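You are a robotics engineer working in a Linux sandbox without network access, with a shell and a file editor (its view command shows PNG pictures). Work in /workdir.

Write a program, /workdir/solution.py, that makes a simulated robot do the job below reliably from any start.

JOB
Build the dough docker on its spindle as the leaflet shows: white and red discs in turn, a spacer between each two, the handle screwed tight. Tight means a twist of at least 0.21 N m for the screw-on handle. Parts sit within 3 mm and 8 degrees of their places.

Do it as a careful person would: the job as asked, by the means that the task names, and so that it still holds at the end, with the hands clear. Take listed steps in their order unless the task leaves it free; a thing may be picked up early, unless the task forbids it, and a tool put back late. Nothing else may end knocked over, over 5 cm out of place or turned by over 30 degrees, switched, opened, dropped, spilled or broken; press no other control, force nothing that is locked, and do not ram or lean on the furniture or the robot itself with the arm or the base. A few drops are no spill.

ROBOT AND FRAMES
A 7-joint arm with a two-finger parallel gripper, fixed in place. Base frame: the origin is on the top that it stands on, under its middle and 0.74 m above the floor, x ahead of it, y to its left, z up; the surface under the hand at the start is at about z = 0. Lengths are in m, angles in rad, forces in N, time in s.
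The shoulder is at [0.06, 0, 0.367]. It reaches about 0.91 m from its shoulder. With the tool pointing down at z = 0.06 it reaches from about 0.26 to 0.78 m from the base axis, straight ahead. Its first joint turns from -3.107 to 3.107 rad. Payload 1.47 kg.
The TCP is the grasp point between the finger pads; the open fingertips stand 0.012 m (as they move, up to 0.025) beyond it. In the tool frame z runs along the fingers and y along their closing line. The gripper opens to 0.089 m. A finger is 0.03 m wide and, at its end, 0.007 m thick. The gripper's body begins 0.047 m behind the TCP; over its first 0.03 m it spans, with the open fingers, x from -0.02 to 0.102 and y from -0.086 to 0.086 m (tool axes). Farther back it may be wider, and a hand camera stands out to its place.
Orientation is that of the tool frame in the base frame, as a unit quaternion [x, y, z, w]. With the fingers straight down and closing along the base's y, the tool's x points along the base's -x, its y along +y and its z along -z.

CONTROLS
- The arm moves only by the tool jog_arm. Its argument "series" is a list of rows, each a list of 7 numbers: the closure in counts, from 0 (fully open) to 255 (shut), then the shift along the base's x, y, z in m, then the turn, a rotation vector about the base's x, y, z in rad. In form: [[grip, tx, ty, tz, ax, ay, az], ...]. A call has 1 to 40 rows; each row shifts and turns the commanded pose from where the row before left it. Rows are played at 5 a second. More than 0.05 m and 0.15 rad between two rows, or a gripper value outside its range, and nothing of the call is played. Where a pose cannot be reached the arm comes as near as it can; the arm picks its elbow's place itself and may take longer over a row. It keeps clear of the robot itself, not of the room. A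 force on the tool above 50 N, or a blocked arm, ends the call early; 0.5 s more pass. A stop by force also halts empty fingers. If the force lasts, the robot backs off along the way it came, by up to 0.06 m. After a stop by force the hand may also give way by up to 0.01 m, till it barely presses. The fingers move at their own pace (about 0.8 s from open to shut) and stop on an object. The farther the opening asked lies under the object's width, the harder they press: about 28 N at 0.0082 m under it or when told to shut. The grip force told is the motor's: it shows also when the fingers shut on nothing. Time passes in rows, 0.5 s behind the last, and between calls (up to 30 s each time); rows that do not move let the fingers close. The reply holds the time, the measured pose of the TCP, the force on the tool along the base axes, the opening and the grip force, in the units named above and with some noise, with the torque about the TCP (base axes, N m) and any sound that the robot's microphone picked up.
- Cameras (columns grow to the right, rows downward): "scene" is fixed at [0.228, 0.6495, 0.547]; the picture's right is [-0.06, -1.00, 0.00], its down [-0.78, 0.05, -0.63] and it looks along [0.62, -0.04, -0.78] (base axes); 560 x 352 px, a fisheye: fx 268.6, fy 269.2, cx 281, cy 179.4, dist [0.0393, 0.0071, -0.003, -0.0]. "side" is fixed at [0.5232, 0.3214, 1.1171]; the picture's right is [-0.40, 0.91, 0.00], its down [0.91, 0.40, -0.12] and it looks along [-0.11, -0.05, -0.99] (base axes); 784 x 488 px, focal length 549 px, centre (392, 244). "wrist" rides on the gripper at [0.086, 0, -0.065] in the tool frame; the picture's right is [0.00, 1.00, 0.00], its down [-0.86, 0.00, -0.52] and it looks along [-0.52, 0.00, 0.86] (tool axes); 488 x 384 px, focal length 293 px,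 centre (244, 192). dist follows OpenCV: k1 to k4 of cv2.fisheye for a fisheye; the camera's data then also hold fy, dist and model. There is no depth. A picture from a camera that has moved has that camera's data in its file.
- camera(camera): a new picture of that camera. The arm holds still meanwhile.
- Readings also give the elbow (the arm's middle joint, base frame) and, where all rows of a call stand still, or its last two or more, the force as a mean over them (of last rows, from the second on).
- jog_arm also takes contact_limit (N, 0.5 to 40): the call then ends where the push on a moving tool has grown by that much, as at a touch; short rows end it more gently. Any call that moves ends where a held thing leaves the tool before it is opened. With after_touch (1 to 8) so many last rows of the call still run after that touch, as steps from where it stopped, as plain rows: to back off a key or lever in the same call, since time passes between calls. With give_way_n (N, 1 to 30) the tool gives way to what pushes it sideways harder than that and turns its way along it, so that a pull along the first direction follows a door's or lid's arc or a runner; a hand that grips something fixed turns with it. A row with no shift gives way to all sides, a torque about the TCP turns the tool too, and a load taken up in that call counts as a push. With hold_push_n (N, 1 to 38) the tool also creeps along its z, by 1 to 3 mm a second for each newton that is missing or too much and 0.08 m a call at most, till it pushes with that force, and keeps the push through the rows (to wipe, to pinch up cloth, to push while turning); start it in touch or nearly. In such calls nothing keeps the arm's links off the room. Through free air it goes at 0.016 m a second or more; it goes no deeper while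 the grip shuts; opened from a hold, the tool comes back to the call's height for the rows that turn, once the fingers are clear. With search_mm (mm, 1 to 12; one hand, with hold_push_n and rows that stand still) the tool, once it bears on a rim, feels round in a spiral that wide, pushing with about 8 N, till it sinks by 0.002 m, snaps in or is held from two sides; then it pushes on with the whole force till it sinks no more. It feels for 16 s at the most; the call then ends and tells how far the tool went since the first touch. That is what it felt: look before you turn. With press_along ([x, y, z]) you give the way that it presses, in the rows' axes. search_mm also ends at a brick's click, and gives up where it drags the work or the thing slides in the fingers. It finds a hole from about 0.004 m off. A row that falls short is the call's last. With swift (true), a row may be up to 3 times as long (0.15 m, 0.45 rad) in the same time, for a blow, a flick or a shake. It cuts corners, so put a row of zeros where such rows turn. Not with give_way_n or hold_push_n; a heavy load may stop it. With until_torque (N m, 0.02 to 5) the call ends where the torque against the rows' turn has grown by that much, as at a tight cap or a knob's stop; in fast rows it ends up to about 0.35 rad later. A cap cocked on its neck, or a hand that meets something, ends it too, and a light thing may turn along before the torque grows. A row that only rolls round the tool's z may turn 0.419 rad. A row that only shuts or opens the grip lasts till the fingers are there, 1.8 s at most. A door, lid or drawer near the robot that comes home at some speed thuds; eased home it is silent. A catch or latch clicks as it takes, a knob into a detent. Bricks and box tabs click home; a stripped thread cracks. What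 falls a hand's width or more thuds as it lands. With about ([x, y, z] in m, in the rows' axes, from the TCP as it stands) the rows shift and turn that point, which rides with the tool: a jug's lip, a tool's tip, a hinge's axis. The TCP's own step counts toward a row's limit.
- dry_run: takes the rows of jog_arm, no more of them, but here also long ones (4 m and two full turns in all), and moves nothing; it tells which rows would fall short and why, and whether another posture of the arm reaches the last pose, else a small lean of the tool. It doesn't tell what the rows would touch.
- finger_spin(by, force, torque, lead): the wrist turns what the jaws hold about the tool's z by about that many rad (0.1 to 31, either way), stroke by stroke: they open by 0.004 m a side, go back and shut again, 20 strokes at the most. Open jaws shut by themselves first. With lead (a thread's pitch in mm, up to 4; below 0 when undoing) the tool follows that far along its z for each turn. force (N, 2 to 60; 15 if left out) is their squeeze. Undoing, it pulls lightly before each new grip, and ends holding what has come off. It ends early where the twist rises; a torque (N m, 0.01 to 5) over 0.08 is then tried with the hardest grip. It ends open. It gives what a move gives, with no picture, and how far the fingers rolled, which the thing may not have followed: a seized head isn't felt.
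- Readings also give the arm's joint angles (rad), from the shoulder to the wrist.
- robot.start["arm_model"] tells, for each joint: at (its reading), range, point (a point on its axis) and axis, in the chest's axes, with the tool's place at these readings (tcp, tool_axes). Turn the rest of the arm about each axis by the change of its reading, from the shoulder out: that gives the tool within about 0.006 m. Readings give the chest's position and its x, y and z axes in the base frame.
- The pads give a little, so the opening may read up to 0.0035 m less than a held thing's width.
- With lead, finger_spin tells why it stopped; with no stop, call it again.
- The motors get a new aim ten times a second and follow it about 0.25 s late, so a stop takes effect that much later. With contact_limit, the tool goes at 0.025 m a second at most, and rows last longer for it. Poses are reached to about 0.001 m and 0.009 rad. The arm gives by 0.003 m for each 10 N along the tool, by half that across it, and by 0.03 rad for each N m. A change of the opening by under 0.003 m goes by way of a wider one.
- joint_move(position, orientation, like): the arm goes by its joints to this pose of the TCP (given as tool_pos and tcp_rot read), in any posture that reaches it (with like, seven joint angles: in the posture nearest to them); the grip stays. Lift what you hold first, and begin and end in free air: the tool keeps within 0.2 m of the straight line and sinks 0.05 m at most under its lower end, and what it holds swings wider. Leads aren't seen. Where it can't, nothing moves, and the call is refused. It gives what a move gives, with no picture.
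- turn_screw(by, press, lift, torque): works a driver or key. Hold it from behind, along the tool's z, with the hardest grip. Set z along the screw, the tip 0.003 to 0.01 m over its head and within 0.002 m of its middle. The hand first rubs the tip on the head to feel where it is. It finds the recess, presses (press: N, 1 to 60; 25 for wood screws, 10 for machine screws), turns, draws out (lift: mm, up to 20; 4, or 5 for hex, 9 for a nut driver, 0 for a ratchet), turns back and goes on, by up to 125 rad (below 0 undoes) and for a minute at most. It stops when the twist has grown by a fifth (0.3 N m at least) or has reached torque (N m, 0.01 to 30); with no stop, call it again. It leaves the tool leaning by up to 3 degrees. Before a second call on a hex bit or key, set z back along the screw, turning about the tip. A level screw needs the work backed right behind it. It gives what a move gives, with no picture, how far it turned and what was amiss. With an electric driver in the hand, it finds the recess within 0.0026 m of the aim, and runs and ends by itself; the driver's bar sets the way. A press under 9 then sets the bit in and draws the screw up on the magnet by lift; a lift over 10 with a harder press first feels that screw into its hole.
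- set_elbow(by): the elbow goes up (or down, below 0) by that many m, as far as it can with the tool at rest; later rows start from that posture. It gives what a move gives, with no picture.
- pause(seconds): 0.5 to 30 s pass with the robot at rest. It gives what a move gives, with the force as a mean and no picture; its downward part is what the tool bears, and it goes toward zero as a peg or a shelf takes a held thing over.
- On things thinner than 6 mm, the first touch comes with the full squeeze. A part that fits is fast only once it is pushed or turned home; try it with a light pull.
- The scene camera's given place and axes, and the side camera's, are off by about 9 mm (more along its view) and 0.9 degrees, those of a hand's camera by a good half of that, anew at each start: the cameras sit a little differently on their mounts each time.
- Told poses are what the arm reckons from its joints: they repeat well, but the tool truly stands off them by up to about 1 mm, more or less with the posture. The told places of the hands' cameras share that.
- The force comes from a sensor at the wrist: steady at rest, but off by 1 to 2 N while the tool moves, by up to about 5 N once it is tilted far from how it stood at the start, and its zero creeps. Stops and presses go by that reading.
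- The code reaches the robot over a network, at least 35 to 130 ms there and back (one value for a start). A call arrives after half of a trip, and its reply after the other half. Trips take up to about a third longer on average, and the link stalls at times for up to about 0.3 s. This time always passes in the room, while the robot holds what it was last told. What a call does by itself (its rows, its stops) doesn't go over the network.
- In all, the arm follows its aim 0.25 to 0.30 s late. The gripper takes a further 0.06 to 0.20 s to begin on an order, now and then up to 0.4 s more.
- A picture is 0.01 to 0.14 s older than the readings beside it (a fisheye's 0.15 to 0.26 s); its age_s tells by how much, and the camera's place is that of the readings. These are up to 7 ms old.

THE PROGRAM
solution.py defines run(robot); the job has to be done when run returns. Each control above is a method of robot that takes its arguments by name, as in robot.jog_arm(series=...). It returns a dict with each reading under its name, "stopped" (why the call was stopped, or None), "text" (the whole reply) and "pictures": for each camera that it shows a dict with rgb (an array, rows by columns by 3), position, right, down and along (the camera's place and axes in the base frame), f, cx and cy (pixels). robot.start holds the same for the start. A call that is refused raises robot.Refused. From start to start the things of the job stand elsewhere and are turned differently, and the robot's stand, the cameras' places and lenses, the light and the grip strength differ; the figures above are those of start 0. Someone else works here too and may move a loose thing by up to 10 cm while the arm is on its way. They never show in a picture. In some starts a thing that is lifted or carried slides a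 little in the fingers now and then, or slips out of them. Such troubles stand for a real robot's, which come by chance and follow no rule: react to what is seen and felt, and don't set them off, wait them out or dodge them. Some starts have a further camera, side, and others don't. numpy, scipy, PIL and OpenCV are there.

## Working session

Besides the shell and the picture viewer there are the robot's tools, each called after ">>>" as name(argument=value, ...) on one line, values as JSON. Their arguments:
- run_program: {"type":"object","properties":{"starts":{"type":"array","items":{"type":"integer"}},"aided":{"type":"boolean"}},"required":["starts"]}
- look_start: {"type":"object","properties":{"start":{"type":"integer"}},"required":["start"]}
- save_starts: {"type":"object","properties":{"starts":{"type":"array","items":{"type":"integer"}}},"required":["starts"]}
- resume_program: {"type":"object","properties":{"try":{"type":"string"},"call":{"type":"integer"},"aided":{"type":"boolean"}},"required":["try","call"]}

Start 0 reads:
clock: 0.0
tool_pos: [0.3029, 0.3712, 0.3699]
tcp_rot: [0.0, 1.0, 0.0, 0.0]
ft_force: [0.0, 0.0, 0.0]
ft_torque: [0.0, 0.0, 0.0]
width: 0.0887
grasp_force: 0.1
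joint angles: [0.885, -0.112, 0.103, 2.039, 0.012, 1.215, -2.159]
elbow: [0.0678, 0.0182, 0.6641]
chest position: [0.0001, -0.0001, 0.367]
chest axes: [[1.0, 0.0, 0.0], [0.0, 1.0, 0.0], [0.0, 0.0, 1.0]]
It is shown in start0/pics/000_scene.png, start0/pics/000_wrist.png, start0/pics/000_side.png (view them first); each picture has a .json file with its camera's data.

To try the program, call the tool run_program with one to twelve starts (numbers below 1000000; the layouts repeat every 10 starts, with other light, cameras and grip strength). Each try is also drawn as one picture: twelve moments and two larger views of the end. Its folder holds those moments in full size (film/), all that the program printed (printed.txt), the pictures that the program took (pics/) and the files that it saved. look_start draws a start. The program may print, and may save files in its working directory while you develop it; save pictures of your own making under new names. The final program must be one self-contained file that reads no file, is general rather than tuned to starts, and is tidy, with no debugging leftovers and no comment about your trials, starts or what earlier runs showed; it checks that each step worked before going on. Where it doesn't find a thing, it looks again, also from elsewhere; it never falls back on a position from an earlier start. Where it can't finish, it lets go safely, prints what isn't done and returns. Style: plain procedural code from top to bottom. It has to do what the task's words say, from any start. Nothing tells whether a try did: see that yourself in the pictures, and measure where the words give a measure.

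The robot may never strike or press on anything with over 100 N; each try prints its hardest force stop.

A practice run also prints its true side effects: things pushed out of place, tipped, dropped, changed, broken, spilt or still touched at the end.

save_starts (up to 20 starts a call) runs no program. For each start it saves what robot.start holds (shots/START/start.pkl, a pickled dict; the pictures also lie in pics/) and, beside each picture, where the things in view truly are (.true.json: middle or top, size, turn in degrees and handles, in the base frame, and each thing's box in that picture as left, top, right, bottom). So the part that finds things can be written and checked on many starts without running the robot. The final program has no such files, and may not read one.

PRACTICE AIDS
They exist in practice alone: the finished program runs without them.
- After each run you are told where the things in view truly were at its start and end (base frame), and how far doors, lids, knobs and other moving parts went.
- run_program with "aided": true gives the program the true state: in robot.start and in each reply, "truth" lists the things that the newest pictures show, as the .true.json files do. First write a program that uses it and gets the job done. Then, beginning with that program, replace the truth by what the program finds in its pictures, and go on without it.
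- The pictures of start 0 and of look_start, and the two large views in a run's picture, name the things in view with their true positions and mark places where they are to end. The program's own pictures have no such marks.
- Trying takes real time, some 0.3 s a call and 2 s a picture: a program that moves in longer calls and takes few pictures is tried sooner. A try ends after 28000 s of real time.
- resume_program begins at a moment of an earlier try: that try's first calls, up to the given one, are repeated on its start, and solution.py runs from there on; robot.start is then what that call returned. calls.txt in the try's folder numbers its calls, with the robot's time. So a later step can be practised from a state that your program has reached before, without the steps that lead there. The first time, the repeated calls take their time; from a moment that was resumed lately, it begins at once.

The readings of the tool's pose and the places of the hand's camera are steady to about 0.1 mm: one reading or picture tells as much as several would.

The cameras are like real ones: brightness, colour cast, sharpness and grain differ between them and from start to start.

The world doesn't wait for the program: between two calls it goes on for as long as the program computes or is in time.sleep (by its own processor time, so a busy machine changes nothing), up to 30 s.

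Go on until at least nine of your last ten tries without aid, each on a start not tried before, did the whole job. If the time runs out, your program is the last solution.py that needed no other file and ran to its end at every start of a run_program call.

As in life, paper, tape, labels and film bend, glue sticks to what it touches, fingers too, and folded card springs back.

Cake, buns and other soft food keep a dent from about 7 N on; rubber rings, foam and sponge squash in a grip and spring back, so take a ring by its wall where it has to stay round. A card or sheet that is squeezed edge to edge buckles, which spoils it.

```bash
cd /workdir; ls -laR . | head -50; cat start0/pics/*.json; nproc; free -g
```

```text
.:
total 16
drwxr-xr-x  4 agent agent 4096 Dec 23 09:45 .
drwxr-xr-x 22 root  root  4096 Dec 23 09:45 ..
drwxr-xr-x  2 agent agent 4096 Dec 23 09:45 pics
drwxr-xr-x  3 agent agent 4096 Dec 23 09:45 start0

./pics:
total 8
drwxr-xr-x 2 agent agent 4096 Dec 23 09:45 .
drwxr-xr-x 4 agent agent 4096 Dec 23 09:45 ..

./start0:
total 12
drwxr-xr-x 3 agent agent 4096 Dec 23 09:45 .
drwxr-xr-x 4 agent agent 4096 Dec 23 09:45 ..
drwxr-xr-x 2 agent agent 4096 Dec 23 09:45 pics

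./start0/pics:
total 1124
drwxr-xr-x 2 agent agent   4096 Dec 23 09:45 .
drwxr-xr-x 3 agent agent   4096 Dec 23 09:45 ..
-rw-r--r-- 1 agent agent    267 Jan  1  1970 000_scene.json
-rw-r--r-- 1 agent agent 336116 Jan  1  1970 000_scene.png
-rw-r--r-- 1 agent agent    198 Jan  1  1970 000_side.json
-rw-r--r-- 1 agent agent 467577 Jan  1  1970 000_side.png
-rw-r--r-- 1 agent agent    193 Jan  1  1970 000_wrist.json
-rw-r--r-- 1 agent agent 318125 Jan  1  1970 000_wrist.png
{"position": [0.228, 0.6495, 0.547], "right": [-0.0639, -0.998, 0.0], "down": [-0.7786, 0.0499, -0.6255], "along": [0.6243, -0.04, -0.7802], "f": 268.6, "cx": 281.0, "cy": 179.4, "fy": 269.2, "dist": [0.0393, 0.0071, -0.003, -0.0], "model": "fisheye", "age_s": 0.174}{"position": [0.5232, 0.3214, 1.1171], "right": [-0.4047, 0.9145, 0.0], "down": [0.9078, 0.4017, -0.1206], "along": [-0.1103, -0.0488, -0.9927], "f": 549.2, "cx": 392.0, "cy": 244.0, "age_s": 0.056}{"position": [0.2159, 0.3714, 0.4343], "right": [-0.0014, 1.0, 0.0005], "down": [0.856, 0.0009, 0.5169], "along": [0.5169, 0.0012, -0.856], "f": 293.3, "cx": 244.0, "cy": 192.0, "age_s": 0.045}2
               total        used        free      shared  buff/cache   available
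Mem:               3           0           3           0           0           3
Swap:              0           0           0
```

View /workdir/start0/pics/000_scene.png

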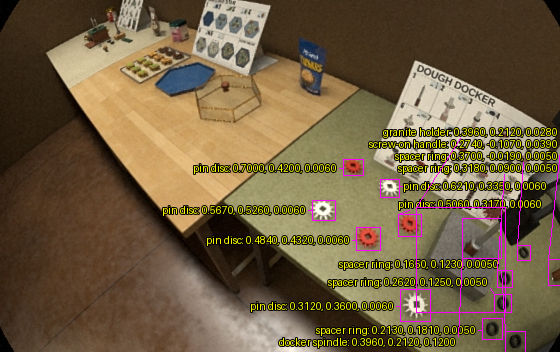

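View /workdir/start0/pics/000_wrist.png

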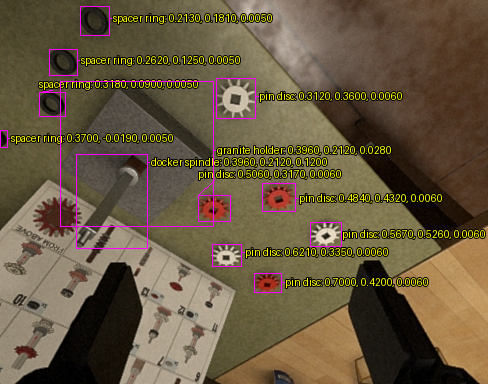

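View /workdir/start0/pics/000_side.png

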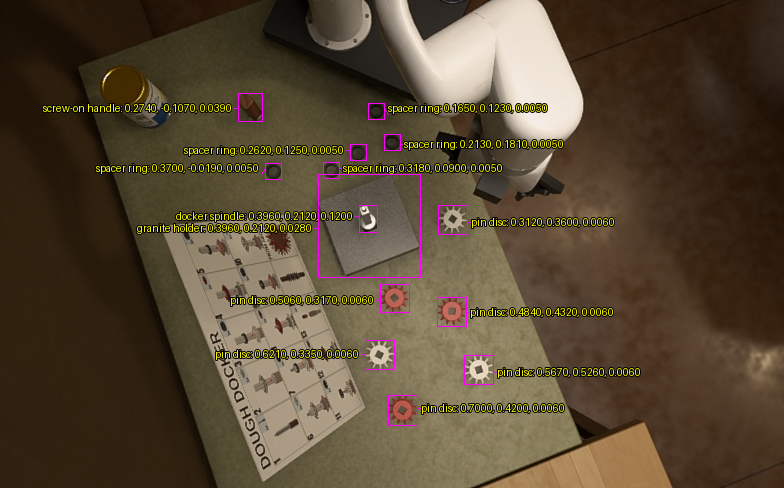

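>>> save_starts(starts=[0,1,2,3,4,5,6,7,8,9,10,11,12,13,14,15,16,17,18,19])

```text
shots/0: start.pkl, pics/000_scene.true.json, pics/000_wrist.true.json, pics/000_side.true.json
shots/1: start.pkl, pics/000_scene.true.json, pics/000_wrist.true.json, pics/000_side.true.json
shots/2: start.pkl, pics/000_scene.true.json, pics/000_wrist.true.json, pics/000_side.true.json
shots/3: start.pkl, pics/000_scene.true.json, pics/000_wrist.true.json, pics/000_side.true.json
shots/4: start.pkl, pics/000_scene.true.json, pics/000_wrist.true.json, pics/000_side.true.json
shots/5: start.pkl, pics/000_scene.true.json, pics/000_wrist.true.json, pics/000_side.true.json
shots/6: start.pkl, pics/000_scene.true.json, pics/000_wrist.true.json, pics/000_side.true.json
shots/7: start.pkl, pics/000_scene.true.json, pics/000_wrist.true.json, pics/000_side.true.json
shots/8: start.pkl, pics/000_scene.true.json, pics/000_wrist.true.json, pics/000_side.true.json
shots/9: start.pkl, pics/000_scene.true.json, pics/000_wrist.true.json, pics/000_side.true.json
shots/10: start.pkl, pics/000_scene.true.json, pics/000_wrist.true.json, pics/000_side.true.json
shots/11: start.pkl, pics/000_scene.true.json, pics/000_wrist.true.json, pics/000_side.true.json
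shots/12: start.pkl, pics/000_scene.true.json, pics/000_wrist.true.json, pics/000_side.true.json
shots/13: start.pkl, pics/000_scene.true.json, pics/000_wrist.true.json, pics/000_side.true.json
shots/14: start.pkl, pics/000_scene.true.json, pics/000_wrist.true.json, pics/000_side.true.json
shots/15: start.pkl, pics/000_scene.true.json, pics/000_wrist.true.json, pics/000_side.true.json
shots/16: start.pkl, pics/000_scene.true.json, pics/000_wrist.true.json, pics/000_side.true.json
shots/17: start.pkl, pics/000_scene.true.json, pics/000_wrist.true.json, pics/000_side.true.json
shots/18: start.pkl, pics/000_scene.true.json, pics/000_wrist.true.json, pics/000_side.true.json
shots/19: start.pkl, pics/000_scene.true.json, pics/000_wrist.true.json, pics/000_side.true.json
```

```bash
cd /workdir; ls -R shots | head -40; for f in shots/0/pics/*.true.json; do echo $f; cat $f; echo; done; python3 -c "
import pickle
d=pickle.load(open('shots/0/start.pkl','rb'))
for k,v in d.items():
    if k!='pictures': print(k,v)
for k,v in d['pictures'].items():
    print(k,{a:(b.shape if a=='rgb' else b) for a,b in v.items()})
"; python3 -V; python3 -c "import cv2,scipy,numpy;print(cv2.__version__,scipy.__version__,numpy.__version__)"; pip list 2>/dev/null
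```

```text
shots:
0
1
10
11
12
13
14
15
16
17
18
19
2
3
4
5
6
7
8
9

shots/0:
pics
start.pkl

shots/0/pics:
000_scene.json
000_scene.png
000_scene.true.json
000_side.json
000_side.png
000_side.true.json
000_wrist.json
000_wrist.png
000_wrist.true.json

shots/1:
pics
start.pkl
shots/0/pics/000_scene.true.json
{"time_s": 0.0, "things": [{"name": "pin disc", "centre": [0.312, 0.36, 0.006], "size": [0.058, 0.058, 0.012], "yaw": -101.0, "tilt": 0, "foot_top_z": [0.0, 0.012], "box": [400, 289, 430, 321]}, {"name": "spacer ring", "centre": [0.213, 0.181, 0.005], "size": [0.032, 0.032, 0.01], "yaw": -119.0, "tilt": 0, "foot_top_z": [0.0, 0.01], "box": [482, 318, 502, 339]}, {"name": "pin disc", "centre": [0.506, 0.317, 0.006], "size": [0.057, 0.057, 0.012], "yaw": -117.0, "tilt": 0, "foot_top_z": [0.0, 0.012], "box": [398, 214, 421, 236]}, {"name": "spacer ring", "centre": [0.165, 0.123, 0.005], "size": [0.032, 0.032, 0.01], "yaw": -118.0, "tilt": 0, "foot_top_z": [0.0, 0.01], "box": [505, 331, 525, 352]}, {"name": "pin disc", "centre": [0.621, 0.335, 0.006], "size": [0.058, 0.058, 0.012], "yaw": -93.0, "tilt": 0, "foot_top_z": [0.0, 0.012], "box": [380, 179, 399, 197]}, {"name": "spacer ring", "centre": [0.262, 0.125, 0.005], "size": [0.032, 0.032, 0.01], "yaw": -102.0, "tilt": 0, "foot_top_z": [0.0, 0.01], "box": [494, 294, 511, 312]}, {"name": "pin disc", "centre": [0.484, 0.432, 0.006], "size": [0.057, 0.057, 0.012], "yaw": -72.0, "tilt": 0, "foot_top_z": [0.0, 0.012], "box": [356, 227, 380, 250]}, {"name": "spacer ring", "centre": [0.318, 0.09, 0.005], "size": [0.032, 0.032, 0.01], "yaw": -153.0, "tilt": 0, "foot_top_z": [0.0, 0.01], "box": [497, 270, 512, 287]}, {"name": "pin disc", "centre": [0.567, 0.526, 0.006], "size": [0.058, 0.058, 0.012], "yaw": -49.0, "tilt": 0,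 "foot_top_z": [0.0, 0.012], "box": [312, 200, 335, 220]}, {"name": "spacer ring", "centre": [0.37, -0.019, 0.005], "size": [0.032, 0.032, 0.01], "yaw": -158.0, "tilt": 0, "foot_top_z": [0.0, 0.01], "box": [517, 245, 530, 260]}, {"name": "pin disc", "centre": [0.7, 0.42, 0.006], "size": [0.057, 0.057, 0.012], "yaw": -9.0, "tilt": 0, "foot_top_z": [0.0, 0.012], "box": [343, 159, 363, 175]}, {"name": "screw-on handle", "centre": [0.274, -0.107, 0.039], "size": [0.03, 0.03, 0.077], "yaw": -102.0, "tilt": 0, "foot_top_z": [0.0, 0.077], "box": [548, 259, 578, 285]}, {"name": "docker spindle", "centre": [0.396, 0.212, 0.12], "size": [0.03, 0.03, 0.215], "yaw": -135.0, "tilt": 0, "foot_top_z": [0.012, 0.227], "box": [462, 218, 501, 258]}, {"name": "granite holder", "centre": [0.396, 0.212, 0.028], "size": [0.156, 0.156, 0.056], "yaw": -135.0, "tilt": 0, "foot_top_z": [0.0, 0.056], "box": [416, 207, 505, 312]}]}
shots/0/pics/000_side.true.json
{"time_s": 0.0, "things": [{"name": "pin disc", "centre": [0.312, 0.36, 0.006], "size": [0.058, 0.058, 0.012], "yaw": -101.0, "tilt": 0, "foot_top_z": [0.0, 0.012], "box": [438, 205, 467, 234]}, {"name": "spacer ring", "centre": [0.213, 0.181, 0.005], "size": [0.032, 0.032, 0.01], "yaw": -119.0, "tilt": 0, "foot_top_z": [0.0, 0.01], "box": [384, 134, 400, 150]}, {"name": "pin disc", "centre": [0.506, 0.317, 0.006], "size": [0.057, 0.057, 0.012], "yaw": -117.0, "tilt": 0, "foot_top_z": [0.0, 0.012], "box": [380, 284, 409, 312]}, {"name": "spacer ring", "centre": [0.165, 0.123, 0.005], "size": [0.032, 0.032, 0.01], "yaw": -118.0, "tilt": 0, "foot_top_z": [0.0, 0.01], "box": [368, 103, 384, 119]}, {"name": "pin disc", "centre": [0.621, 0.335, 0.006], "size": [0.058, 0.058, 0.012], "yaw": -93.0, "tilt": 0, "foot_top_z": [0.0, 0.012], "box": [365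, 340, 394, 369]}, {"name": "spacer ring", "centre": [0.262, 0.125, 0.005], "size": [0.032, 0.032, 0.01], "yaw": -102.0, "tilt": 0, "foot_top_z": [0.0, 0.01], "box": [350, 144, 366, 160]}, {"name": "pin disc", "centre": [0.484, 0.432, 0.006], "size": [0.057, 0.057, 0.012], "yaw": -72.0, "tilt": 0, "foot_top_z": [0.0, 0.012], "box": [437, 297, 466, 326]}, {"name": "spacer ring", "centre": [0.318, 0.09, 0.005], "size": [0.032, 0.032, 0.01], "yaw": -153.0, "tilt": 0, "foot_top_z": [0.0, 0.01], "box": [323, 162, 339, 178]}, {"name": "pin disc", "centre": [0.567, 0.526, 0.006], "size": [0.058, 0.058, 0.012], "yaw": -49.0, "tilt": 0, "foot_top_z": [0.0, 0.012], "box": [464, 355, 493, 384]}, {"name": "spacer ring", "centre": [0.37, -0.019, 0.005], "size": [0.032, 0.032, 0.01], "yaw": -158.0, "tilt": 0, "foot_top_z": [0.0, 0.01], "box": [265, 163, 281, 179]}, {"name": "pin disc", "centre": [0.7, 0.42, 0.006], "size": [0.057, 0.057, 0.012], "yaw": -9.0, "tilt": 0, "foot_top_z": [0.0, 0.012], "box": [388, 395, 417, 425]}, {"name": "screw-on handle", "centre": [0.274, -0.107, 0.039], "size": [0.03, 0.03, 0.077], "yaw": -102.0, "tilt": 0, "foot_top_z": [0.0, 0.077], "box": [238, 93, 262, 121]}, {"name": "docker spindle", "centre": [0.396, 0.212, 0.12], "size": [0.03, 0.03, 0.215], "yaw": -135.0, "tilt": 0, "foot_top_z": [0.012, 0.227], "box": [359, 205, 377, 232]}, {"name": "granite holder", "centre": [0.396, 0.212, 0.028], "size": [0.156, 0.156, 0.056], "yaw": -135.0, "tilt": 0, "foot_top_z": [0.0, 0.056], "box": [318, 174, 420, 277]}]}
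shots/0/pics/000_wrist.true.json
{"time_s": 0.0, "things": [{"name": "pin disc", "centre": [0.312, 0.36, 0.006], "size": [0.058, 0.058, 0.012], "yaw": -101.0, "tilt": 0, "foot_top_z": [0.0, 0.012], "box": [216, 78, 255, 118]}, {"name": "spacer ring", "centre": [0.213, 0.181, 0.005], "size": [0.032, 0.032, 0.01], "yaw": -119.0, "tilt": 0, "foot_top_z": [0.0, 0.01], "box": [80, 6, 109, 35]}, {"name": "pin disc", "centre": [0.506, 0.317, 0.006], "size": [0.057, 0.057, 0.012], "yaw": -117.0, "tilt": 0, "foot_top_z": [0.0, 0.012], "box": [198, 195, 230, 221]}, {"name": "spacer ring", "centre": [0.165, 0.123, 0.005], "size": [0.032, 0.032, 0.01], "yaw": -118.0, "tilt": 0, "foot_top_z": [0.0, 0.01]}, {"name": "pin disc", "centre": [0.621, 0.335, 0.006], "size": [0.058, 0.058, 0.012], "yaw": -93.0, "tilt": 0, "foot_top_z": [0.0, 0.012], "box": [212, 244, 241, 266]}, {"name": "spacer ring", "centre": [0.262, 0.125, 0.005], "size": [0.032, 0.032, 0.01], "yaw": -102.0, "tilt": 0, "foot_top_z": [0.0, 0.01], "box": [49, 49, 77, 75]}, {"name": "pin disc", "centre": [0.484, 0.432, 0.006], "size": [0.057, 0.057, 0.012], "yaw": -72.0, "tilt": 0, "foot_top_z": [0.0, 0.012], "box": [262, 183, 295, 211]}, {"name": "spacer ring", "centre": [0.318, 0.09, 0.005], "size": [0.032, 0.032, 0.01], "yaw": -153.0, "tilt": 0, "foot_top_z": [0.0, 0.01], "box": [39, 92, 65, 116]}, {"name": "pin disc", "centre": [0.567, 0.526, 0.006], "size": [0.058, 0.058, 0.012], "yaw": -49.0, "tilt": 0, "foot_top_z": [0.0, 0.012], "box": [310, 222, 341, 246]}, {"name": "spacer ring", "centre": [0.37, -0.019, 0.005], "size": [0.032, 0.032, 0.01], "yaw": -158.0, "tilt": 0, "foot_top_z": [0.0, 0.01], "box": [0, 130, 7, 147]}, {"name": "pin disc", "centre": [0.7, 0.42, 0.006], "size": [0.057, 0.057, 0.012], "yaw": -9.0, "tilt":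 0, "foot_top_z": [0.0, 0.012], "box": [254, 273, 281, 292]}, {"name": "screw-on handle", "centre": [0.274, -0.107, 0.039], "size": [0.03, 0.03, 0.077], "yaw": -102.0, "tilt": 0, "foot_top_z": [0.0, 0.077]}, {"name": "docker spindle", "centre": [0.396, 0.212, 0.12], "size": [0.03, 0.03, 0.215], "yaw": -135.0, "tilt": 0, "foot_top_z": [0.012, 0.227], "box": [76, 154, 147, 248]}, {"name": "granite holder", "centre": [0.396, 0.212, 0.028], "size": [0.156, 0.156, 0.056], "yaw": -135.0, "tilt": 0, "foot_top_z": [0.0, 0.056], "box": [60, 81, 213, 226]}]}
stopped None
text clock: 0.0
tool_pos: [0.3029, 0.3712, 0.3699]
tcp_rot: [0.0, 1.0, 0.0, 0.0]
ft_force: [0.0, 0.0, 0.0]
ft_torque: [0.0, 0.0, 0.0]
width: 0.0887
grasp_force: 0.1
joint angles: [0.885, -0.112, 0.103, 2.039, 0.012, 1.215, -2.159]
elbow: [0.0678, 0.0182, 0.6641]
chest position: [0.0001, -0.0001, 0.367]
chest axes: [[1.0, 0.0, 0.0], [0.0, 1.0, 0.0], [0.0, 0.0, 1.0]]
clock 0.0
tool_pos [0.3029, 0.3712, 0.3699]
tcp_rot [0.0, 1.0, 0.0, 0.0]
ft_force [0.0, 0.0, 0.0]
ft_torque [0.0, 0.0, 0.0]
width 0.0887
grasp_force 0.1
joint angles [0.885, -0.112, 0.103, 2.039, 0.012, 1.215, -2.159]
elbow [0.0678, 0.0182, 0.6641]
chest position [0.0001, -0.0001, 0.367]
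chest axes [[1.0, 0.0, 0.0], [0.0, 1.0, 0.0], [0.0, 0.0, 1.0]]
arm_model {'at': [0.88418, -0.11118, 0.10245, 2.03872, 0.01239, 1.21388, -2.15984], 'range': [[-3.05433, 3.05433], [-2.02458, 2.05949], [-3.05433, 3.05433], [-0.05236, 3.15905], [-3.05433, 3.05433], [-1.65806, 3.10669], [-3.05433, 3.05433]], 'point': [[0.06, 0.0, 0.0], [0.06, 0.0, 0.0], [0.0394, -0.0252, 0.2912], [0.0681, 0.0184, 0.297], [0.2606, 0.3083, 0.2498], [0.2606, 0.3083, 0.2498], [0.3028, 0.3714, 0.1528]], 'axis': [[0.0, 0.0, 1.0], [-0.7734, 0.6339, 0.0], [-0.0704, -0.0859, 0.9938], [-0.8338, 0.5519, -0.0114], [0.5204, 0.779, -0.3497], [-0.8315, 0.5556, 0.0002], [-0.0004, -0.0002, -1.0]], 'slides': [False, False, False, False, False, False, False], 'tcp': [0.3028, 0.3714, 0.003], 'tool_axes': [[-1.0, 0.0001, 0.0004], [0.0001, 1.0, -0.0002], [-0.0004, -0.0002, -1.0]]}
scene {'position': array([0.228 , 0.6495, 0.547 ]), 'right': array([-0.0639, -0.998 ,  0.    ]), 'down': array([-0.7786,  0.0499, -0.6255]), 'along': array([ 0.6243, -0.04  , -0.7802]), 'f': 268.6, 'cx': 281.0, 'cy': 179.4, 'fy': 269.2, 'dist': array([ 0.0393,  0.0071, -0.003 , -0.    ]), 'model': 'fisheye', 'age_s': 0.174, 'rgb': (352, 560, 3)}
wrist {'position': array([0.2159, 0.3714, 0.4343]), 'right': array([-1.4e-03,  1.0e+00,  5.0e-04]), 'down': array([0.856 , 0.0009, 0.5169]), 'along': array([ 0.5169,  0.0012, -0.856 ]), 'f': 293.3, 'cx': 244.0, 'cy': 192.0, 'age_s': 0.045, 'rgb': (384, 488, 3)}
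side {'position': array([0.5232, 0.3214, 1.1171]), 'right': array([-0.4047,  0.9145,  0.    ]), 'down': array([ 0.9078,  0.4017, -0.1206]), 'along': array([-0.1103, -0.0488, -0.9927]), 'f': 549.2, 'cx': 392.0, 'cy': 244.0, 'age_s': 0.056, 'rgb': (488, 784, 3)}
Python 3.13.15
4.12.0 1.16.1 2.3.5
```

```bash
cd /workdir; mkdir -p w; cat > w/mont.py <<'E'
import pickle,cv2,numpy as np,json
for cam in ['scene','wrist','side']:
    ims=[]
    for s in range(10):
        d=pickle.load(open(f'shots/{s}/start.pkl','rb'))
        im=d['pictures'][cam]['rgb'][:,:,::-1].copy()
        im=cv2.resize(im,(560,int(560*im.shape[0]/im.shape[1])),interpolation=cv2.INTER_AREA) if cam=='side' else im
        cv2.putText(im,str(s),(5,20),0,0.7,(0,255,255),2)
        ims.append(im)
    ims+= [ims[0]*0]*2
    cv2.imwrite(f'w/m_{cam}.png',np.vstack([np.hstack(ims[i*3:i*3+3]) for i in range(4)]))
for s in range(20):
    d=pickle.load(open(f'shots/{s}/start.pkl','rb'))
    print(s,d['tool_pos'],d['tcp_rot'],d['joint angles'],d['chest position'],{k:(v['rgb'].shape,v['f'],list(v['position'].round(2).tolist())) for k,v in d['pictures'].items()})
    if s<12:
        T={}
        for cam in d['pictures']:
            for t in json.load(open(f'shots/{s}/pics/000_{cam}.true.json'))['things']:
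                T[(t['name'],tuple(t['centre']))]=t
        for k,t in sorted(T.items()): print('    ',t['name'],t['centre'],t['size'],t['yaw'],round(float(np.hypot(*t['centre'][:2])),3))
E
python3 w/mont.py
```

```text
0 [0.3029, 0.3712, 0.3699] [0.0, 1.0, 0.0, 0.0] [0.885, -0.112, 0.103, 2.039, 0.012, 1.215, -2.159] [0.0001, -0.0001, 0.367] {'scene': ((352, 560, 3), 268.6, [0.23, 0.65, 0.55]), 'wrist': ((384, 488, 3), 293.3, [0.22, 0.37, 0.43]), 'side': ((488, 784, 3), 549.2, [0.52, 0.32, 1.12])}
     docker spindle [0.396, 0.212, 0.12] [0.03, 0.03, 0.215] -135.0 0.449
     granite holder [0.396, 0.212, 0.028] [0.156, 0.156, 0.056] -135.0 0.449
     pin disc [0.312, 0.36, 0.006] [0.058, 0.058, 0.012] -101.0 0.476
     pin disc [0.484, 0.432, 0.006] [0.057, 0.057, 0.012] -72.0 0.649
     pin disc [0.506, 0.317, 0.006] [0.057, 0.057, 0.012] -117.0 0.597
     pin disc [0.567, 0.526, 0.006] [0.058, 0.058, 0.012] -49.0 0.773
     pin disc [0.621, 0.335, 0.006] [0.058, 0.058, 0.012] -93.0 0.706
     pin disc [0.7, 0.42, 0.006] [0.057, 0.057, 0.012] -9.0 0.816
     screw-on handle [0.274, -0.107, 0.039] [0.03, 0.03, 0.077] -102.0 0.294
     spacer ring [0.165, 0.123, 0.005] [0.032, 0.032, 0.01] -118.0 0.206
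     spacer ring [0.213, 0.181, 0.005] [0.032, 0.032, 0.01] -119.0 0.28
     spacer ring [0.262, 0.125, 0.005] [0.032, 0.032, 0.01] -102.0 0.29
     spacer ring [0.318, 0.09, 0.005] [0.032, 0.032, 0.01] -153.0 0.33
     spacer ring [0.37, -0.019, 0.005] [0.032, 0.032, 0.01] -158.0 0.37
1 [0.2176, -0.3106, 0.3248] [0.0, 1.0, 0.0, 0.0] [-1.178, -0.41, 0.07, 2.447, 0.031, 1.103, 2.014] [0.0001, -0.0001, 0.3669] {'scene': ((352, 560, 3), 268.6, [0.4, -0.64, 0.71]), 'wrist': ((384, 488, 3), 293.3, [0.13, -0.31, 0.39]), 'side': ((488, 784, 3), 512.7, [0.6, -0.38, 1.08])}
     docker spindle [0.212, -0.396, 0.12] [0.03, 0.03, 0.215] 135.0 0.449
     granite holder [0.212, -0.396, 0.028] [0.156, 0.156, 0.056] 135.0 0.449
     leaflet [-0.067, -0.54, 0.133] [0.42, 0.193, 0.265] 137.0 0.544
     pin disc [0.28, -0.604, 0.006] [0.058, 0.058, 0.012] 152.0 0.666
     pin disc [0.331, -0.494, 0.006] [0.057, 0.057, 0.012] 137.0 0.595
     pin disc [0.36, -0.349, 0.006] [0.058, 0.058, 0.012] 155.0 0.501
     pin disc [0.374, -0.576, 0.006] [0.058, 0.058, 0.012] -120.0 0.687
     pin disc [0.389, -0.733, 0.006] [0.057, 0.057, 0.012] -81.0 0.83
     pin disc [0.484, -0.479, 0.006] [0.057, 0.057, 0.012] -148.0 0.681
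     screw-on handle [-0.002, -0.363, 0.039] [0.03, 0.03, 0.077] 168.0 0.363
     spacer ring [0.0, -0.267, 0.005] [0.032, 0.032, 0.01] 160.0 0.267
     spacer ring [0.085, -0.335, 0.005] [0.032, 0.032, 0.01] 153.0 0.346
     spacer ring [0.159, -0.149, 0.005] [0.032, 0.032, 0.01] 114.0 0.218
     spacer ring [0.186, -0.24, 0.005] [0.032, 0.032, 0.01] 168.0 0.304
     spacer ring [0.245, -0.159, 0.005] [0.032, 0.032, 0.01] 106.0 0.292
2 [0.1957, -0.3032, 0.3996] [0.0, 1.0, 0.0, 0.0] [-1.274, -0.506, 0.099, 2.304, 0.049, 1.342, 1.944] [0.0001, 0.0001, 0.367] {'scene': ((352, 560, 3), 268.6, [0.4, -0.64, 0.71]), 'wrist': ((384, 488, 3), 293.3, [0.11, -0.3, 0.46]), 'side': ((488, 784, 3), 603.9, [0.66, -0.47, 1.07])}
     docker spindle [0.212, -0.396, 0.12] [0.03, 0.03, 0.215] 135.0 0.449
     granite holder [0.212, -0.396, 0.028] [0.156, 0.156, 0.056] 135.0 0.449
     pin disc [0.281, -0.544, 0.006] [0.057, 0.057, 0.012] 153.0 0.612
     pin disc [0.326, -0.627, 0.006] [0.058, 0.058, 0.012] 161.0 0.707
     pin disc [0.338, -0.757, 0.006] [0.057, 0.057, 0.012] -98.0 0.829
     pin disc [0.353, -0.479, 0.006] [0.057, 0.057, 0.012] 171.0 0.595
     pin disc [0.4, -0.381, 0.006] [0.058, 0.058, 0.012] 150.0 0.552
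     pin disc [0.521, -0.514, 0.006] [0.058, 0.058, 0.012] -172.0 0.732
     screw-on handle [-0.085, -0.31, 0.039] [0.03, 0.03, 0.077] 103.0 0.321
     spacer ring [-0.028, -0.238, 0.005] [0.032, 0.032, 0.01] 140.0 0.24
     spacer ring [0.011, -0.322, 0.005] [0.032, 0.032, 0.01] 167.0 0.322
     spacer ring [0.164, -0.257, 0.005] [0.032, 0.032, 0.01] 112.0 0.305
     spacer ring [0.175, -0.179, 0.005] [0.032, 0.032, 0.01] 113.0 0.25
     spacer ring [0.286, -0.304, 0.005] [0.032, 0.032, 0.01] 148.0 0.417
3 [0.3564, -0.18, 0.4017] [0.0, 1.0, 0.0, 0.0] [-0.663, -0.454, 0.096, 2.258, 0.044, 1.335, 2.555] [0.0, -0.0001, 0.3668] {'scene': ((352, 560, 3), 268.6, [0.06, -0.64, 0.55]), 'wrist': ((384, 488, 3), 293.3, [0.27, -0.18, 0.47]), 'side': ((488, 784, 3), 537.6, [0.24, -0.28, 1.09])}
     docker spindle [0.212, -0.396, 0.12] [0.03, 0.03, 0.215] 135.0 0.449
     pin disc [0.331, -0.5, 0.006] [0.057, 0.057, 0.012] 135.0 0.6
     pin disc [0.353, -0.601, 0.006] [0.058, 0.058, 0.012] -179.0 0.697
     pin disc [0.407, -0.392, 0.006] [0.058, 0.058, 0.012] 145.0 0.565
     pin disc [0.446, -0.654, 0.006] [0.057, 0.057, 0.012] -90.0 0.792
     pin disc [0.491, -0.441, 0.006] [0.057, 0.057, 0.012] -155.0 0.66
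     pin disc [0.535, -0.562, 0.006] [0.058, 0.058, 0.012] -101.0 0.776
     screw-on handle [-0.064, -0.295, 0.039] [0.03, 0.03, 0.077] 103.0 0.302
     spacer ring [0.032, -0.313, 0.005] [0.032, 0.032, 0.01] 171.0 0.315
     spacer ring [0.133, -0.295, 0.005] [0.032, 0.032, 0.01] 133.0 0.324
     spacer ring [0.138, -0.199, 0.005] [0.032, 0.032, 0.01] 153.0 0.242
     spacer ring [0.211, -0.148, 0.005] [0.032, 0.032, 0.01] 108.0 0.258
     spacer ring [0.283, -0.246, 0.005] [0.032, 0.032, 0.01] 159.0 0.375
4 [0.4103, 0.3418, 0.3236] [0.001, 1.0, 0.001, 0.0] [0.651, 0.07, 0.126, 1.97, -0.01, 1.101, -2.36] [0.0, -0.0002, 0.3669] {'scene': ((352, 560, 3), 268.6, [0.05, 0.5, 0.7]), 'wrist': ((384, 488, 3), 293.3, [0.32, 0.34, 0.39]), 'side': ((488, 784, 3), 670.4, [0.81, 0.33, 1.35])}
     docker spindle [0.22, 0.42, 0.12] [0.03, 0.03, 0.215] 90.0 0.474
     granite holder [0.22, 0.42, 0.028] [0.156, 0.156, 0.056] 90.0 0.474
     pin disc [0.178, 0.053, 0.006] [0.057, 0.057, 0.012] -146.0 0.186
     pin disc [0.185, 0.179, 0.006] [0.058, 0.058, 0.012] 124.0 0.257
     pin disc [0.24, 0.283, 0.006] [0.057, 0.057, 0.012] 128.0 0.371
     pin disc [0.287, 0.087, 0.006] [0.058, 0.058, 0.012] -163.0 0.3
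     pin disc [0.372, 0.178, 0.006] [0.057, 0.057, 0.012] -175.0 0.412
     pin disc [0.377, 0.367, 0.006] [0.058, 0.058, 0.012] 128.0 0.526
     screw-on handle [0.07, 0.689, 0.039] [0.03, 0.03, 0.077] 80.0 0.693
     spacer ring [0.161, 0.554, 0.005] [0.032, 0.032, 0.01] 130.0 0.577
     spacer ring [0.182, 0.645, 0.005] [0.032, 0.032, 0.01] 114.0 0.67
     spacer ring [0.253, 0.671, 0.005] [0.032, 0.032, 0.01] 73.0 0.717
     spacer ring [0.265, 0.585, 0.005] [0.032, 0.032, 0.01] 102.0 0.642
     spacer ring [0.37, 0.479, 0.005] [0.032, 0.032, 0.01] 94.0 0.605
5 [0.4666, 0.2503, 0.3842] [0.0, 1.0, 0.0, 0.0] [0.452, -0.003, 0.099, 1.881, 0.0, 1.265, -2.59] [0.0001, 0.0001, 0.3671] {'scene': ((352, 560, 3), 268.6, [0.39, 0.5, 0.71]), 'wrist': ((384, 488, 3), 293.3, [0.38, 0.25, 0.45]), 'side': ((488, 784, 3), 484.7, [0.46, 0.57, 1.07])}
     docker spindle [0.22, 0.42, 0.12] [0.03, 0.03, 0.215] 90.0 0.474
     pin disc [0.163, 0.176, 0.006] [0.058, 0.058, 0.012] 130.0 0.24
     pin disc [0.164, 0.083, 0.006] [0.057, 0.057, 0.012] -180.0 0.184
     pin disc [0.215, 0.277, 0.006] [0.057, 0.057, 0.012] 80.0 0.351
     pin disc [0.285, 0.043, 0.006] [0.058, 0.058, 0.012] 169.0 0.288
     pin disc [0.321, 0.171, 0.006] [0.057, 0.057, 0.012] 137.0 0.364
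     pin disc [0.346, 0.296, 0.006] [0.058, 0.058, 0.012] 83.0 0.455
     screw-on handle [0.285, 0.757, 0.039] [0.03, 0.03, 0.077] 90.0 0.809
     spacer ring [0.192, 0.577, 0.005] [0.032, 0.032, 0.01] 85.0 0.608
     spacer ring [0.231, 0.665, 0.005] [0.032, 0.032, 0.01] 107.0 0.704
     spacer ring [0.279, 0.561, 0.005] [0.032, 0.032, 0.01] 72.0 0.627
     spacer ring [0.316, 0.642, 0.005] [0.032, 0.032, 0.01] 112.0 0.716
     spacer ring [0.385, 0.595, 0.005] [0.032, 0.032, 0.01] 105.0 0.709
6 [0.3729, -0.1196, 0.4227] [-0.001, 1.0, 0.0, 0.0] [-1.634, -0.888, 0.813, 2.18, 0.6, 1.648, 2.147] [-0.0001, -0.0, 0.367] {'scene': ((352, 560, 3), 268.6, [0.23, 0.49, 0.72]), 'wrist': ((384, 488, 3), 293.3, [0.29, -0.12, 0.49]), 'side': ((488, 784, 3), 670.4, [0.71, 0.31, 1.44])}
     docker spindle [0.43, -0.13, 0.12] [0.03, 0.03, 0.215] -180.0 0.449
     granite holder [0.43, -0.13, 0.028] [0.156, 0.156, 0.056] -180.0 0.449
     leaflet [0.5, -0.376, 0.133] [0.42, 0.193, 0.265] 178.0 0.626
     pin disc [0.531, 0.01, 0.006] [0.058, 0.058, 0.012] -154.0 0.531
     pin disc [0.586, -0.099, 0.006] [0.057, 0.057, 0.012] 173.0 0.594
     pin disc [0.636, 0.016, 0.006] [0.057, 0.057, 0.012] -117.0 0.636
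     pin disc [0.639, -0.195, 0.006] [0.058, 0.058, 0.012] -116.0 0.668
     pin disc [0.736, -0.018, 0.006] [0.058, 0.058, 0.012] -81.0 0.736
     pin disc [0.778, -0.27, 0.006] [0.057, 0.057, 0.012] -45.0 0.824
     screw-on handle [0.127, -0.273, 0.039] [0.03, 0.03, 0.077] 179.0 0.301
     spacer ring [0.194, 0.05, 0.005] [0.032, 0.032, 0.01] -155.0 0.2
     spacer ring [0.218, -0.141, 0.005] [0.032, 0.032, 0.01] -173.0 0.26
     spacer ring [0.291, -0.101, 0.005] [0.032, 0.032, 0.01] -180.0 0.308
     spacer ring [0.299, -0.188, 0.005] [0.032, 0.032, 0.01] -169.0 0.353
     spacer ring [0.415, 0.021, 0.005] [0.032, 0.032, 0.01] 156.0 0.416
7 [0.4521, 0.0892, 0.3612] [0.0, 1.0, 0.0, 0.0] [1.588, -0.679, -1.087, 2.161, -0.602, 1.381, -2.402] [-0.0001, 0.0001, 0.3671] {'scene': ((352, 560, 3), 268.6, [0.4, 0.64, 0.55]), 'wrist': ((384, 488, 3), 293.3, [0.37, 0.09, 0.43]), 'side': ((488, 784, 3), 525.8, [0.73, -0.21, 1.05])}
     pin disc [0.411, -0.383, 0.006] [0.057, 0.057, 0.012] 159.0 0.562
     pin disc [0.46, -0.493, 0.006] [0.058, 0.058, 0.012] 169.0 0.674
     pin disc [0.488, -0.594, 0.006] [0.057, 0.057, 0.012] -139.0 0.769
     pin disc [0.551, -0.265, 0.006] [0.058, 0.058, 0.012] 150.0 0.611
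     pin disc [0.583, -0.373, 0.006] [0.057, 0.057, 0.012] 175.0 0.692
     pin disc [0.675, -0.466, 0.006] [0.058, 0.058, 0.012] -150.0 0.82
     screw-on handle [0.162, -0.193, 0.039] [0.03, 0.03, 0.077] 140.0 0.252
     spacer ring [0.244, 0.017, 0.005] [0.032, 0.032, 0.01] 118.0 0.245
     spacer ring [0.262, -0.06, 0.005] [0.032, 0.032, 0.01] 151.0 0.269
     spacer ring [0.301, -0.134, 0.005] [0.032, 0.032, 0.01] 102.0 0.329
     spacer ring [0.361, -0.069, 0.005] [0.032, 0.032, 0.01] 100.0 0.368
     spacer ring [0.478, -0.114, 0.005] [0.032, 0.032, 0.01] 139.0 0.491
8 [0.3973, -0.0448, 0.3404] [0.001, 1.0, 0.0, 0.0] [1.236, -1.049, -0.979, 2.361, -0.803, 1.557, -2.527] [0.0, -0.0, 0.3669] {'scene': ((352, 560, 3), 268.6, [0.22, 0.64, 0.71]), 'wrist': ((384, 488, 3), 293.3, [0.31, -0.04, 0.4]), 'side': ((488, 784, 3), 670.4, [0.25, 0.08, 1.43])}
     docker spindle [0.43, -0.13, 0.12] [0.03, 0.03, 0.215] -180.0 0.449
     granite holder [0.43, -0.13, 0.028] [0.156, 0.156, 0.056] -180.0 0.449
     pin disc [0.57, -0.109, 0.006] [0.057, 0.057, 0.012] -168.0 0.58
     pin disc [0.583, -0.002, 0.006] [0.058, 0.058, 0.012] 152.0 0.583
     pin disc [0.667, -0.211, 0.006] [0.058, 0.058, 0.012] -133.0 0.7
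     pin disc [0.687, 0.02, 0.006] [0.057, 0.057, 0.012] -98.0 0.687
     pin disc [0.768, -0.109, 0.006] [0.057, 0.057, 0.012] -65.0 0.776
     pin disc [0.78, 0.023, 0.006] [0.058, 0.058, 0.012] -109.0 0.78
     screw-on handle [0.112, -0.268, 0.039] [0.03, 0.03, 0.077] 169.0 0.29
     spacer ring [0.227, -0.072, 0.005] [0.032, 0.032, 0.01] -141.0 0.238
     spacer ring [0.24, -0.135, 0.005] [0.032, 0.032, 0.01] 178.0 0.275
     spacer ring [0.251, -0.007, 0.005] [0.032, 0.032, 0.01] 149.0 0.251
     spacer ring [0.308, -0.027, 0.005] [0.032, 0.032, 0.01] 170.0 0.309
     spacer ring [0.309, -0.211, 0.005] [0.032, 0.032, 0.01] -180.0 0.374
9 [0.4353, 0.3096, 0.3402] [-0.001, 1.0, 0.001, 0.0] [0.564, 0.047, 0.127, 1.948, -0.005, 1.147, -2.449] [0.0, 0.0001, 0.367] {'scene': ((352, 560, 3), 268.6, [0.4, 0.65, 0.71]), 'wrist': ((384, 488, 3), 293.3, [0.35, 0.31, 0.4]), 'side': ((488, 784, 3), 629.2, [0.48, 0.7, 1.05])}
     docker spindle [0.22, 0.42, 0.12] [0.03, 0.03, 0.215] 90.0 0.474
     granite holder [0.22, 0.42, 0.028] [0.156, 0.156, 0.056] 90.0 0.474
     pin disc [0.123, 0.27, 0.006] [0.057, 0.057, 0.012] 114.0 0.297
     pin disc [0.155, 0.084, 0.006] [0.057, 0.057, 0.012] -177.0 0.176
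     pin disc [0.175, 0.175, 0.006] [0.058, 0.058, 0.012] 136.0 0.247
     pin disc [0.271, 0.113, 0.006] [0.058, 0.058, 0.012] 153.0 0.294
     pin disc [0.288, 0.27, 0.006] [0.058, 0.058, 0.012] 97.0 0.395
     pin disc [0.387, 0.188, 0.006] [0.057, 0.057, 0.012] -168.0 0.43
     screw-on handle [0.18, 0.709, 0.039] [0.03, 0.03, 0.077] 117.0 0.731
     spacer ring [0.098, 0.436, 0.005] [0.032, 0.032, 0.01] 87.0 0.447
     spacer ring [0.219, 0.586, 0.005] [0.032, 0.032, 0.01] 96.0 0.626
     spacer ring [0.345, 0.723, 0.005] [0.032, 0.032, 0.01] 101.0 0.801
     spacer ring [0.348, 0.625, 0.005] [0.032, 0.032, 0.01] 94.0 0.715
     spacer ring [0.4, 0.495, 0.005] [0.032, 0.032, 0.01] 56.0 0.636
10 [0.3711, 0.126, 0.34] [0.001, 1.0, 0.0, 0.0] [1.176, -0.613, -0.665, 2.433, -0.384, 1.239, -2.403] [-0.0001, -0.0, 0.367] {'scene': ((352, 560, 3), 268.6, [0.06, 0.5, 0.55]), 'wrist': ((384, 488, 3), 293.3, [0.29, 0.13, 0.4]), 'side': ((488, 784, 3), 657.2, [0.03, 0.53, 1.06])}
     docker spindle [0.396, 0.212, 0.12] [0.03, 0.03, 0.215] -135.0 0.449
     granite holder [0.396, 0.212, 0.028] [0.156, 0.156, 0.056] -135.0 0.449
     leaflet [0.657, 0.131, 0.133] [0.42, 0.193, 0.265] -132.0 0.67
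     pin disc [0.312, 0.36, 0.006] [0.058, 0.058, 0.012] -101.0 0.476
     pin disc [0.484, 0.432, 0.006] [0.057, 0.057, 0.012] -72.0 0.649
     pin disc [0.506, 0.317, 0.006] [0.057, 0.057, 0.012] -117.0 0.597
     pin disc [0.567, 0.526, 0.006] [0.058, 0.058, 0.012] -49.0 0.773
     pin disc [0.621, 0.335, 0.006] [0.058, 0.058, 0.012] -93.0 0.706
     pin disc [0.7, 0.42, 0.006] [0.057, 0.057, 0.012] -9.0 0.816
     screw-on handle [0.274, -0.107, 0.039] [0.03, 0.03, 0.077] -102.0 0.294
     spacer ring [0.165, 0.123, 0.005] [0.032, 0.032, 0.01] -118.0 0.206
     spacer ring [0.213, 0.181, 0.005] [0.032, 0.032, 0.01] -119.0 0.28
     spacer ring [0.262, 0.125, 0.005] [0.032, 0.032, 0.01] -102.0 0.29
     spacer ring [0.318, 0.09, 0.005] [0.032, 0.032, 0.01] -153.0 0.33
     spacer ring [0.37, -0.019, 0.005] [0.032, 0.032, 0.01] -158.0 0.37
11 [0.4411, -0.1411, 0.3509] [0.0, 1.0, 0.001, 0.0] [-1.845, -0.819, 1.143, 2.154, 0.735, 1.449, 2.168] [0.0001, 0.0002, 0.367] {'scene': ((352, 560, 3), 268.6, [0.4, -0.65, 0.71]), 'wrist': ((384, 488, 3), 293.3, [0.36, -0.14, 0.42]), 'side': ((488, 784, 3), 523.6, [0.56, -0.24, 1.08])}
     docker spindle [0.212, -0.396, 0.12] [0.03, 0.03, 0.215] 135.0 0.449
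     pin disc [0.28, -0.604, 0.006] [0.058, 0.058, 0.012] 152.0 0.666
     pin disc [0.331, -0.494, 0.006] [0.057, 0.057, 0.012] 137.0 0.595
     pin disc [0.36, -0.349, 0.006] [0.058, 0.058, 0.012] 155.0 0.501
     pin disc [0.374, -0.576, 0.006] [0.058, 0.058, 0.012] -120.0 0.687
     pin disc [0.389, -0.733, 0.006] [0.057, 0.057, 0.012] -81.0 0.83
     pin disc [0.484, -0.479, 0.006] [0.057, 0.057, 0.012] -148.0 0.681
     screw-on handle [-0.002, -0.363, 0.039] [0.03, 0.03, 0.077] 168.0 0.363
     spacer ring [0.0, -0.267, 0.005] [0.032, 0.032, 0.01] 160.0 0.267
     spacer ring [0.085, -0.335, 0.005] [0.032, 0.032, 0.01] 153.0 0.346
     spacer ring [0.159, -0.149, 0.005] [0.032, 0.032, 0.01] 114.0 0.218
     spacer ring [0.186, -0.24, 0.005] [0.032, 0.032, 0.01] 168.0 0.304
     spacer ring [0.245, -0.159, 0.005] [0.032, 0.032, 0.01] 106.0 0.292
12 [0.16, -0.409, 0.3181] [0.0, 1.0, 0.0, 0.0] [-1.403, -0.15, 0.07, 2.232, 0.012, 1.059, 1.801] [-0.0, -0.0001, 0.3671] {'scene': ((352, 560, 3), 268.6, [0.05, -0.64, 0.71]), 'wrist': ((384, 488, 3), 293.3, [0.07, -0.41, 0.38]), 'side': ((488, 784, 3), 588.1, [0.46, -0.22, 1.12])}
13 [-0.0263, -0.3718, 0.3806] [0.0, 1.0, -0.001, -0.001] [-1.913, -0.328, 0.099, 2.217, 0.033, 1.25, 1.312] [0.0, 0.0002, 0.367] {'scene': ((352, 560, 3), 268.6, [0.23, -0.64, 0.55]), 'wrist': ((384, 488, 3), 293.3, [-0.11, -0.37, 0.45]), 'side': ((488, 784, 3), 574.5, [0.42, -0.32, 1.09])}
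14 [0.3859, 0.3647, 0.3173] [0.001, 1.0, 0.0, 0.0] [0.737, 0.075, 0.108, 1.983, -0.009, 1.086, -2.292] [-0.0, 0.0001, 0.3671] {'scene': ((352, 560, 3), 268.6, [0.22, 0.5, 0.7]), 'wrist': ((384, 488, 3), 293.3, [0.3, 0.37, 0.38]), 'side': ((488, 784, 3), 470.3, [0.23, 0.39, 1.09])}
15 [0.143, 0.5076, 0.3488] [0.0, 1.0, 0.0, 0.0] [1.302, 0.136, 0.113, 1.815, -0.017, 1.19, -1.721] [0.0001, -0.0001, 0.3671] {'scene': ((352, 560, 3), 268.6, [0.39, 0.65, 0.71]), 'wrist': ((384, 488, 3), 293.3, [0.06, 0.51, 0.41]), 'side': ((488, 784, 3), 530.2, [0.5, 0.67, 1.03])}
16 [0.4591, -0.0592, 0.3667] [0.001, 1.0, 0.003, 0.001] [-1.66, -0.859, 1.11, 2.124, 0.75, 1.517, 2.354] [-0.0, 0.0001, 0.3671] {'scene': ((352, 560, 3), 268.6, [0.4, 0.64, 0.56]), 'wrist': ((384, 488, 3), 293.3, [0.37, -0.06, 0.43]), 'side': ((488, 784, 3), 670.4, [0.59, -0.0, 1.5])}
17 [0.4473, -0.1201, 0.3836] [0.0, 1.0, 0.0, 0.0] [-1.791, -0.81, 1.091, 2.082, 0.698, 1.525, 2.236] [0.0001, 0.0001, 0.367] {'scene': ((352, 560, 3), 268.6, [0.4, -0.5, 0.71]), 'wrist': ((384, 488, 3), 293.3, [0.36, -0.12, 0.45]), 'side': ((488, 784, 3), 670.4, [0.73, 0.0, 1.39])}
18 [0.4132, -0.2137, 0.3294] [0.0, 1.0, 0.0, 0.0] [-0.67, -0.188, 0.119, 2.236, 0.024, 1.093, 2.578] [-0.0001, 0.0001, 0.3671] {'scene': ((352, 560, 3), 268.6, [0.06, 0.5, 0.72]), 'wrist': ((384, 488, 3), 293.3, [0.33, -0.21, 0.39]), 'side': ((488, 784, 3), 570.8, [0.59, 0.28, 1.03])}
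19 [0.1411, 0.4974, 0.3256] [0.0, 1.0, 0.0, 0.0] [1.307, 0.117, 0.106, 1.906, -0.014, 1.121, -1.721] [0.0, 0.0001, 0.367] {'scene': ((352, 560, 3), 268.6, [0.4, 0.64, 0.71]), 'wrist': ((384, 488, 3), 293.3, [0.06, 0.5, 0.39]), 'side': ((488, 784, 3), 548.7, [0.63, 0.26, 1.05])}
```

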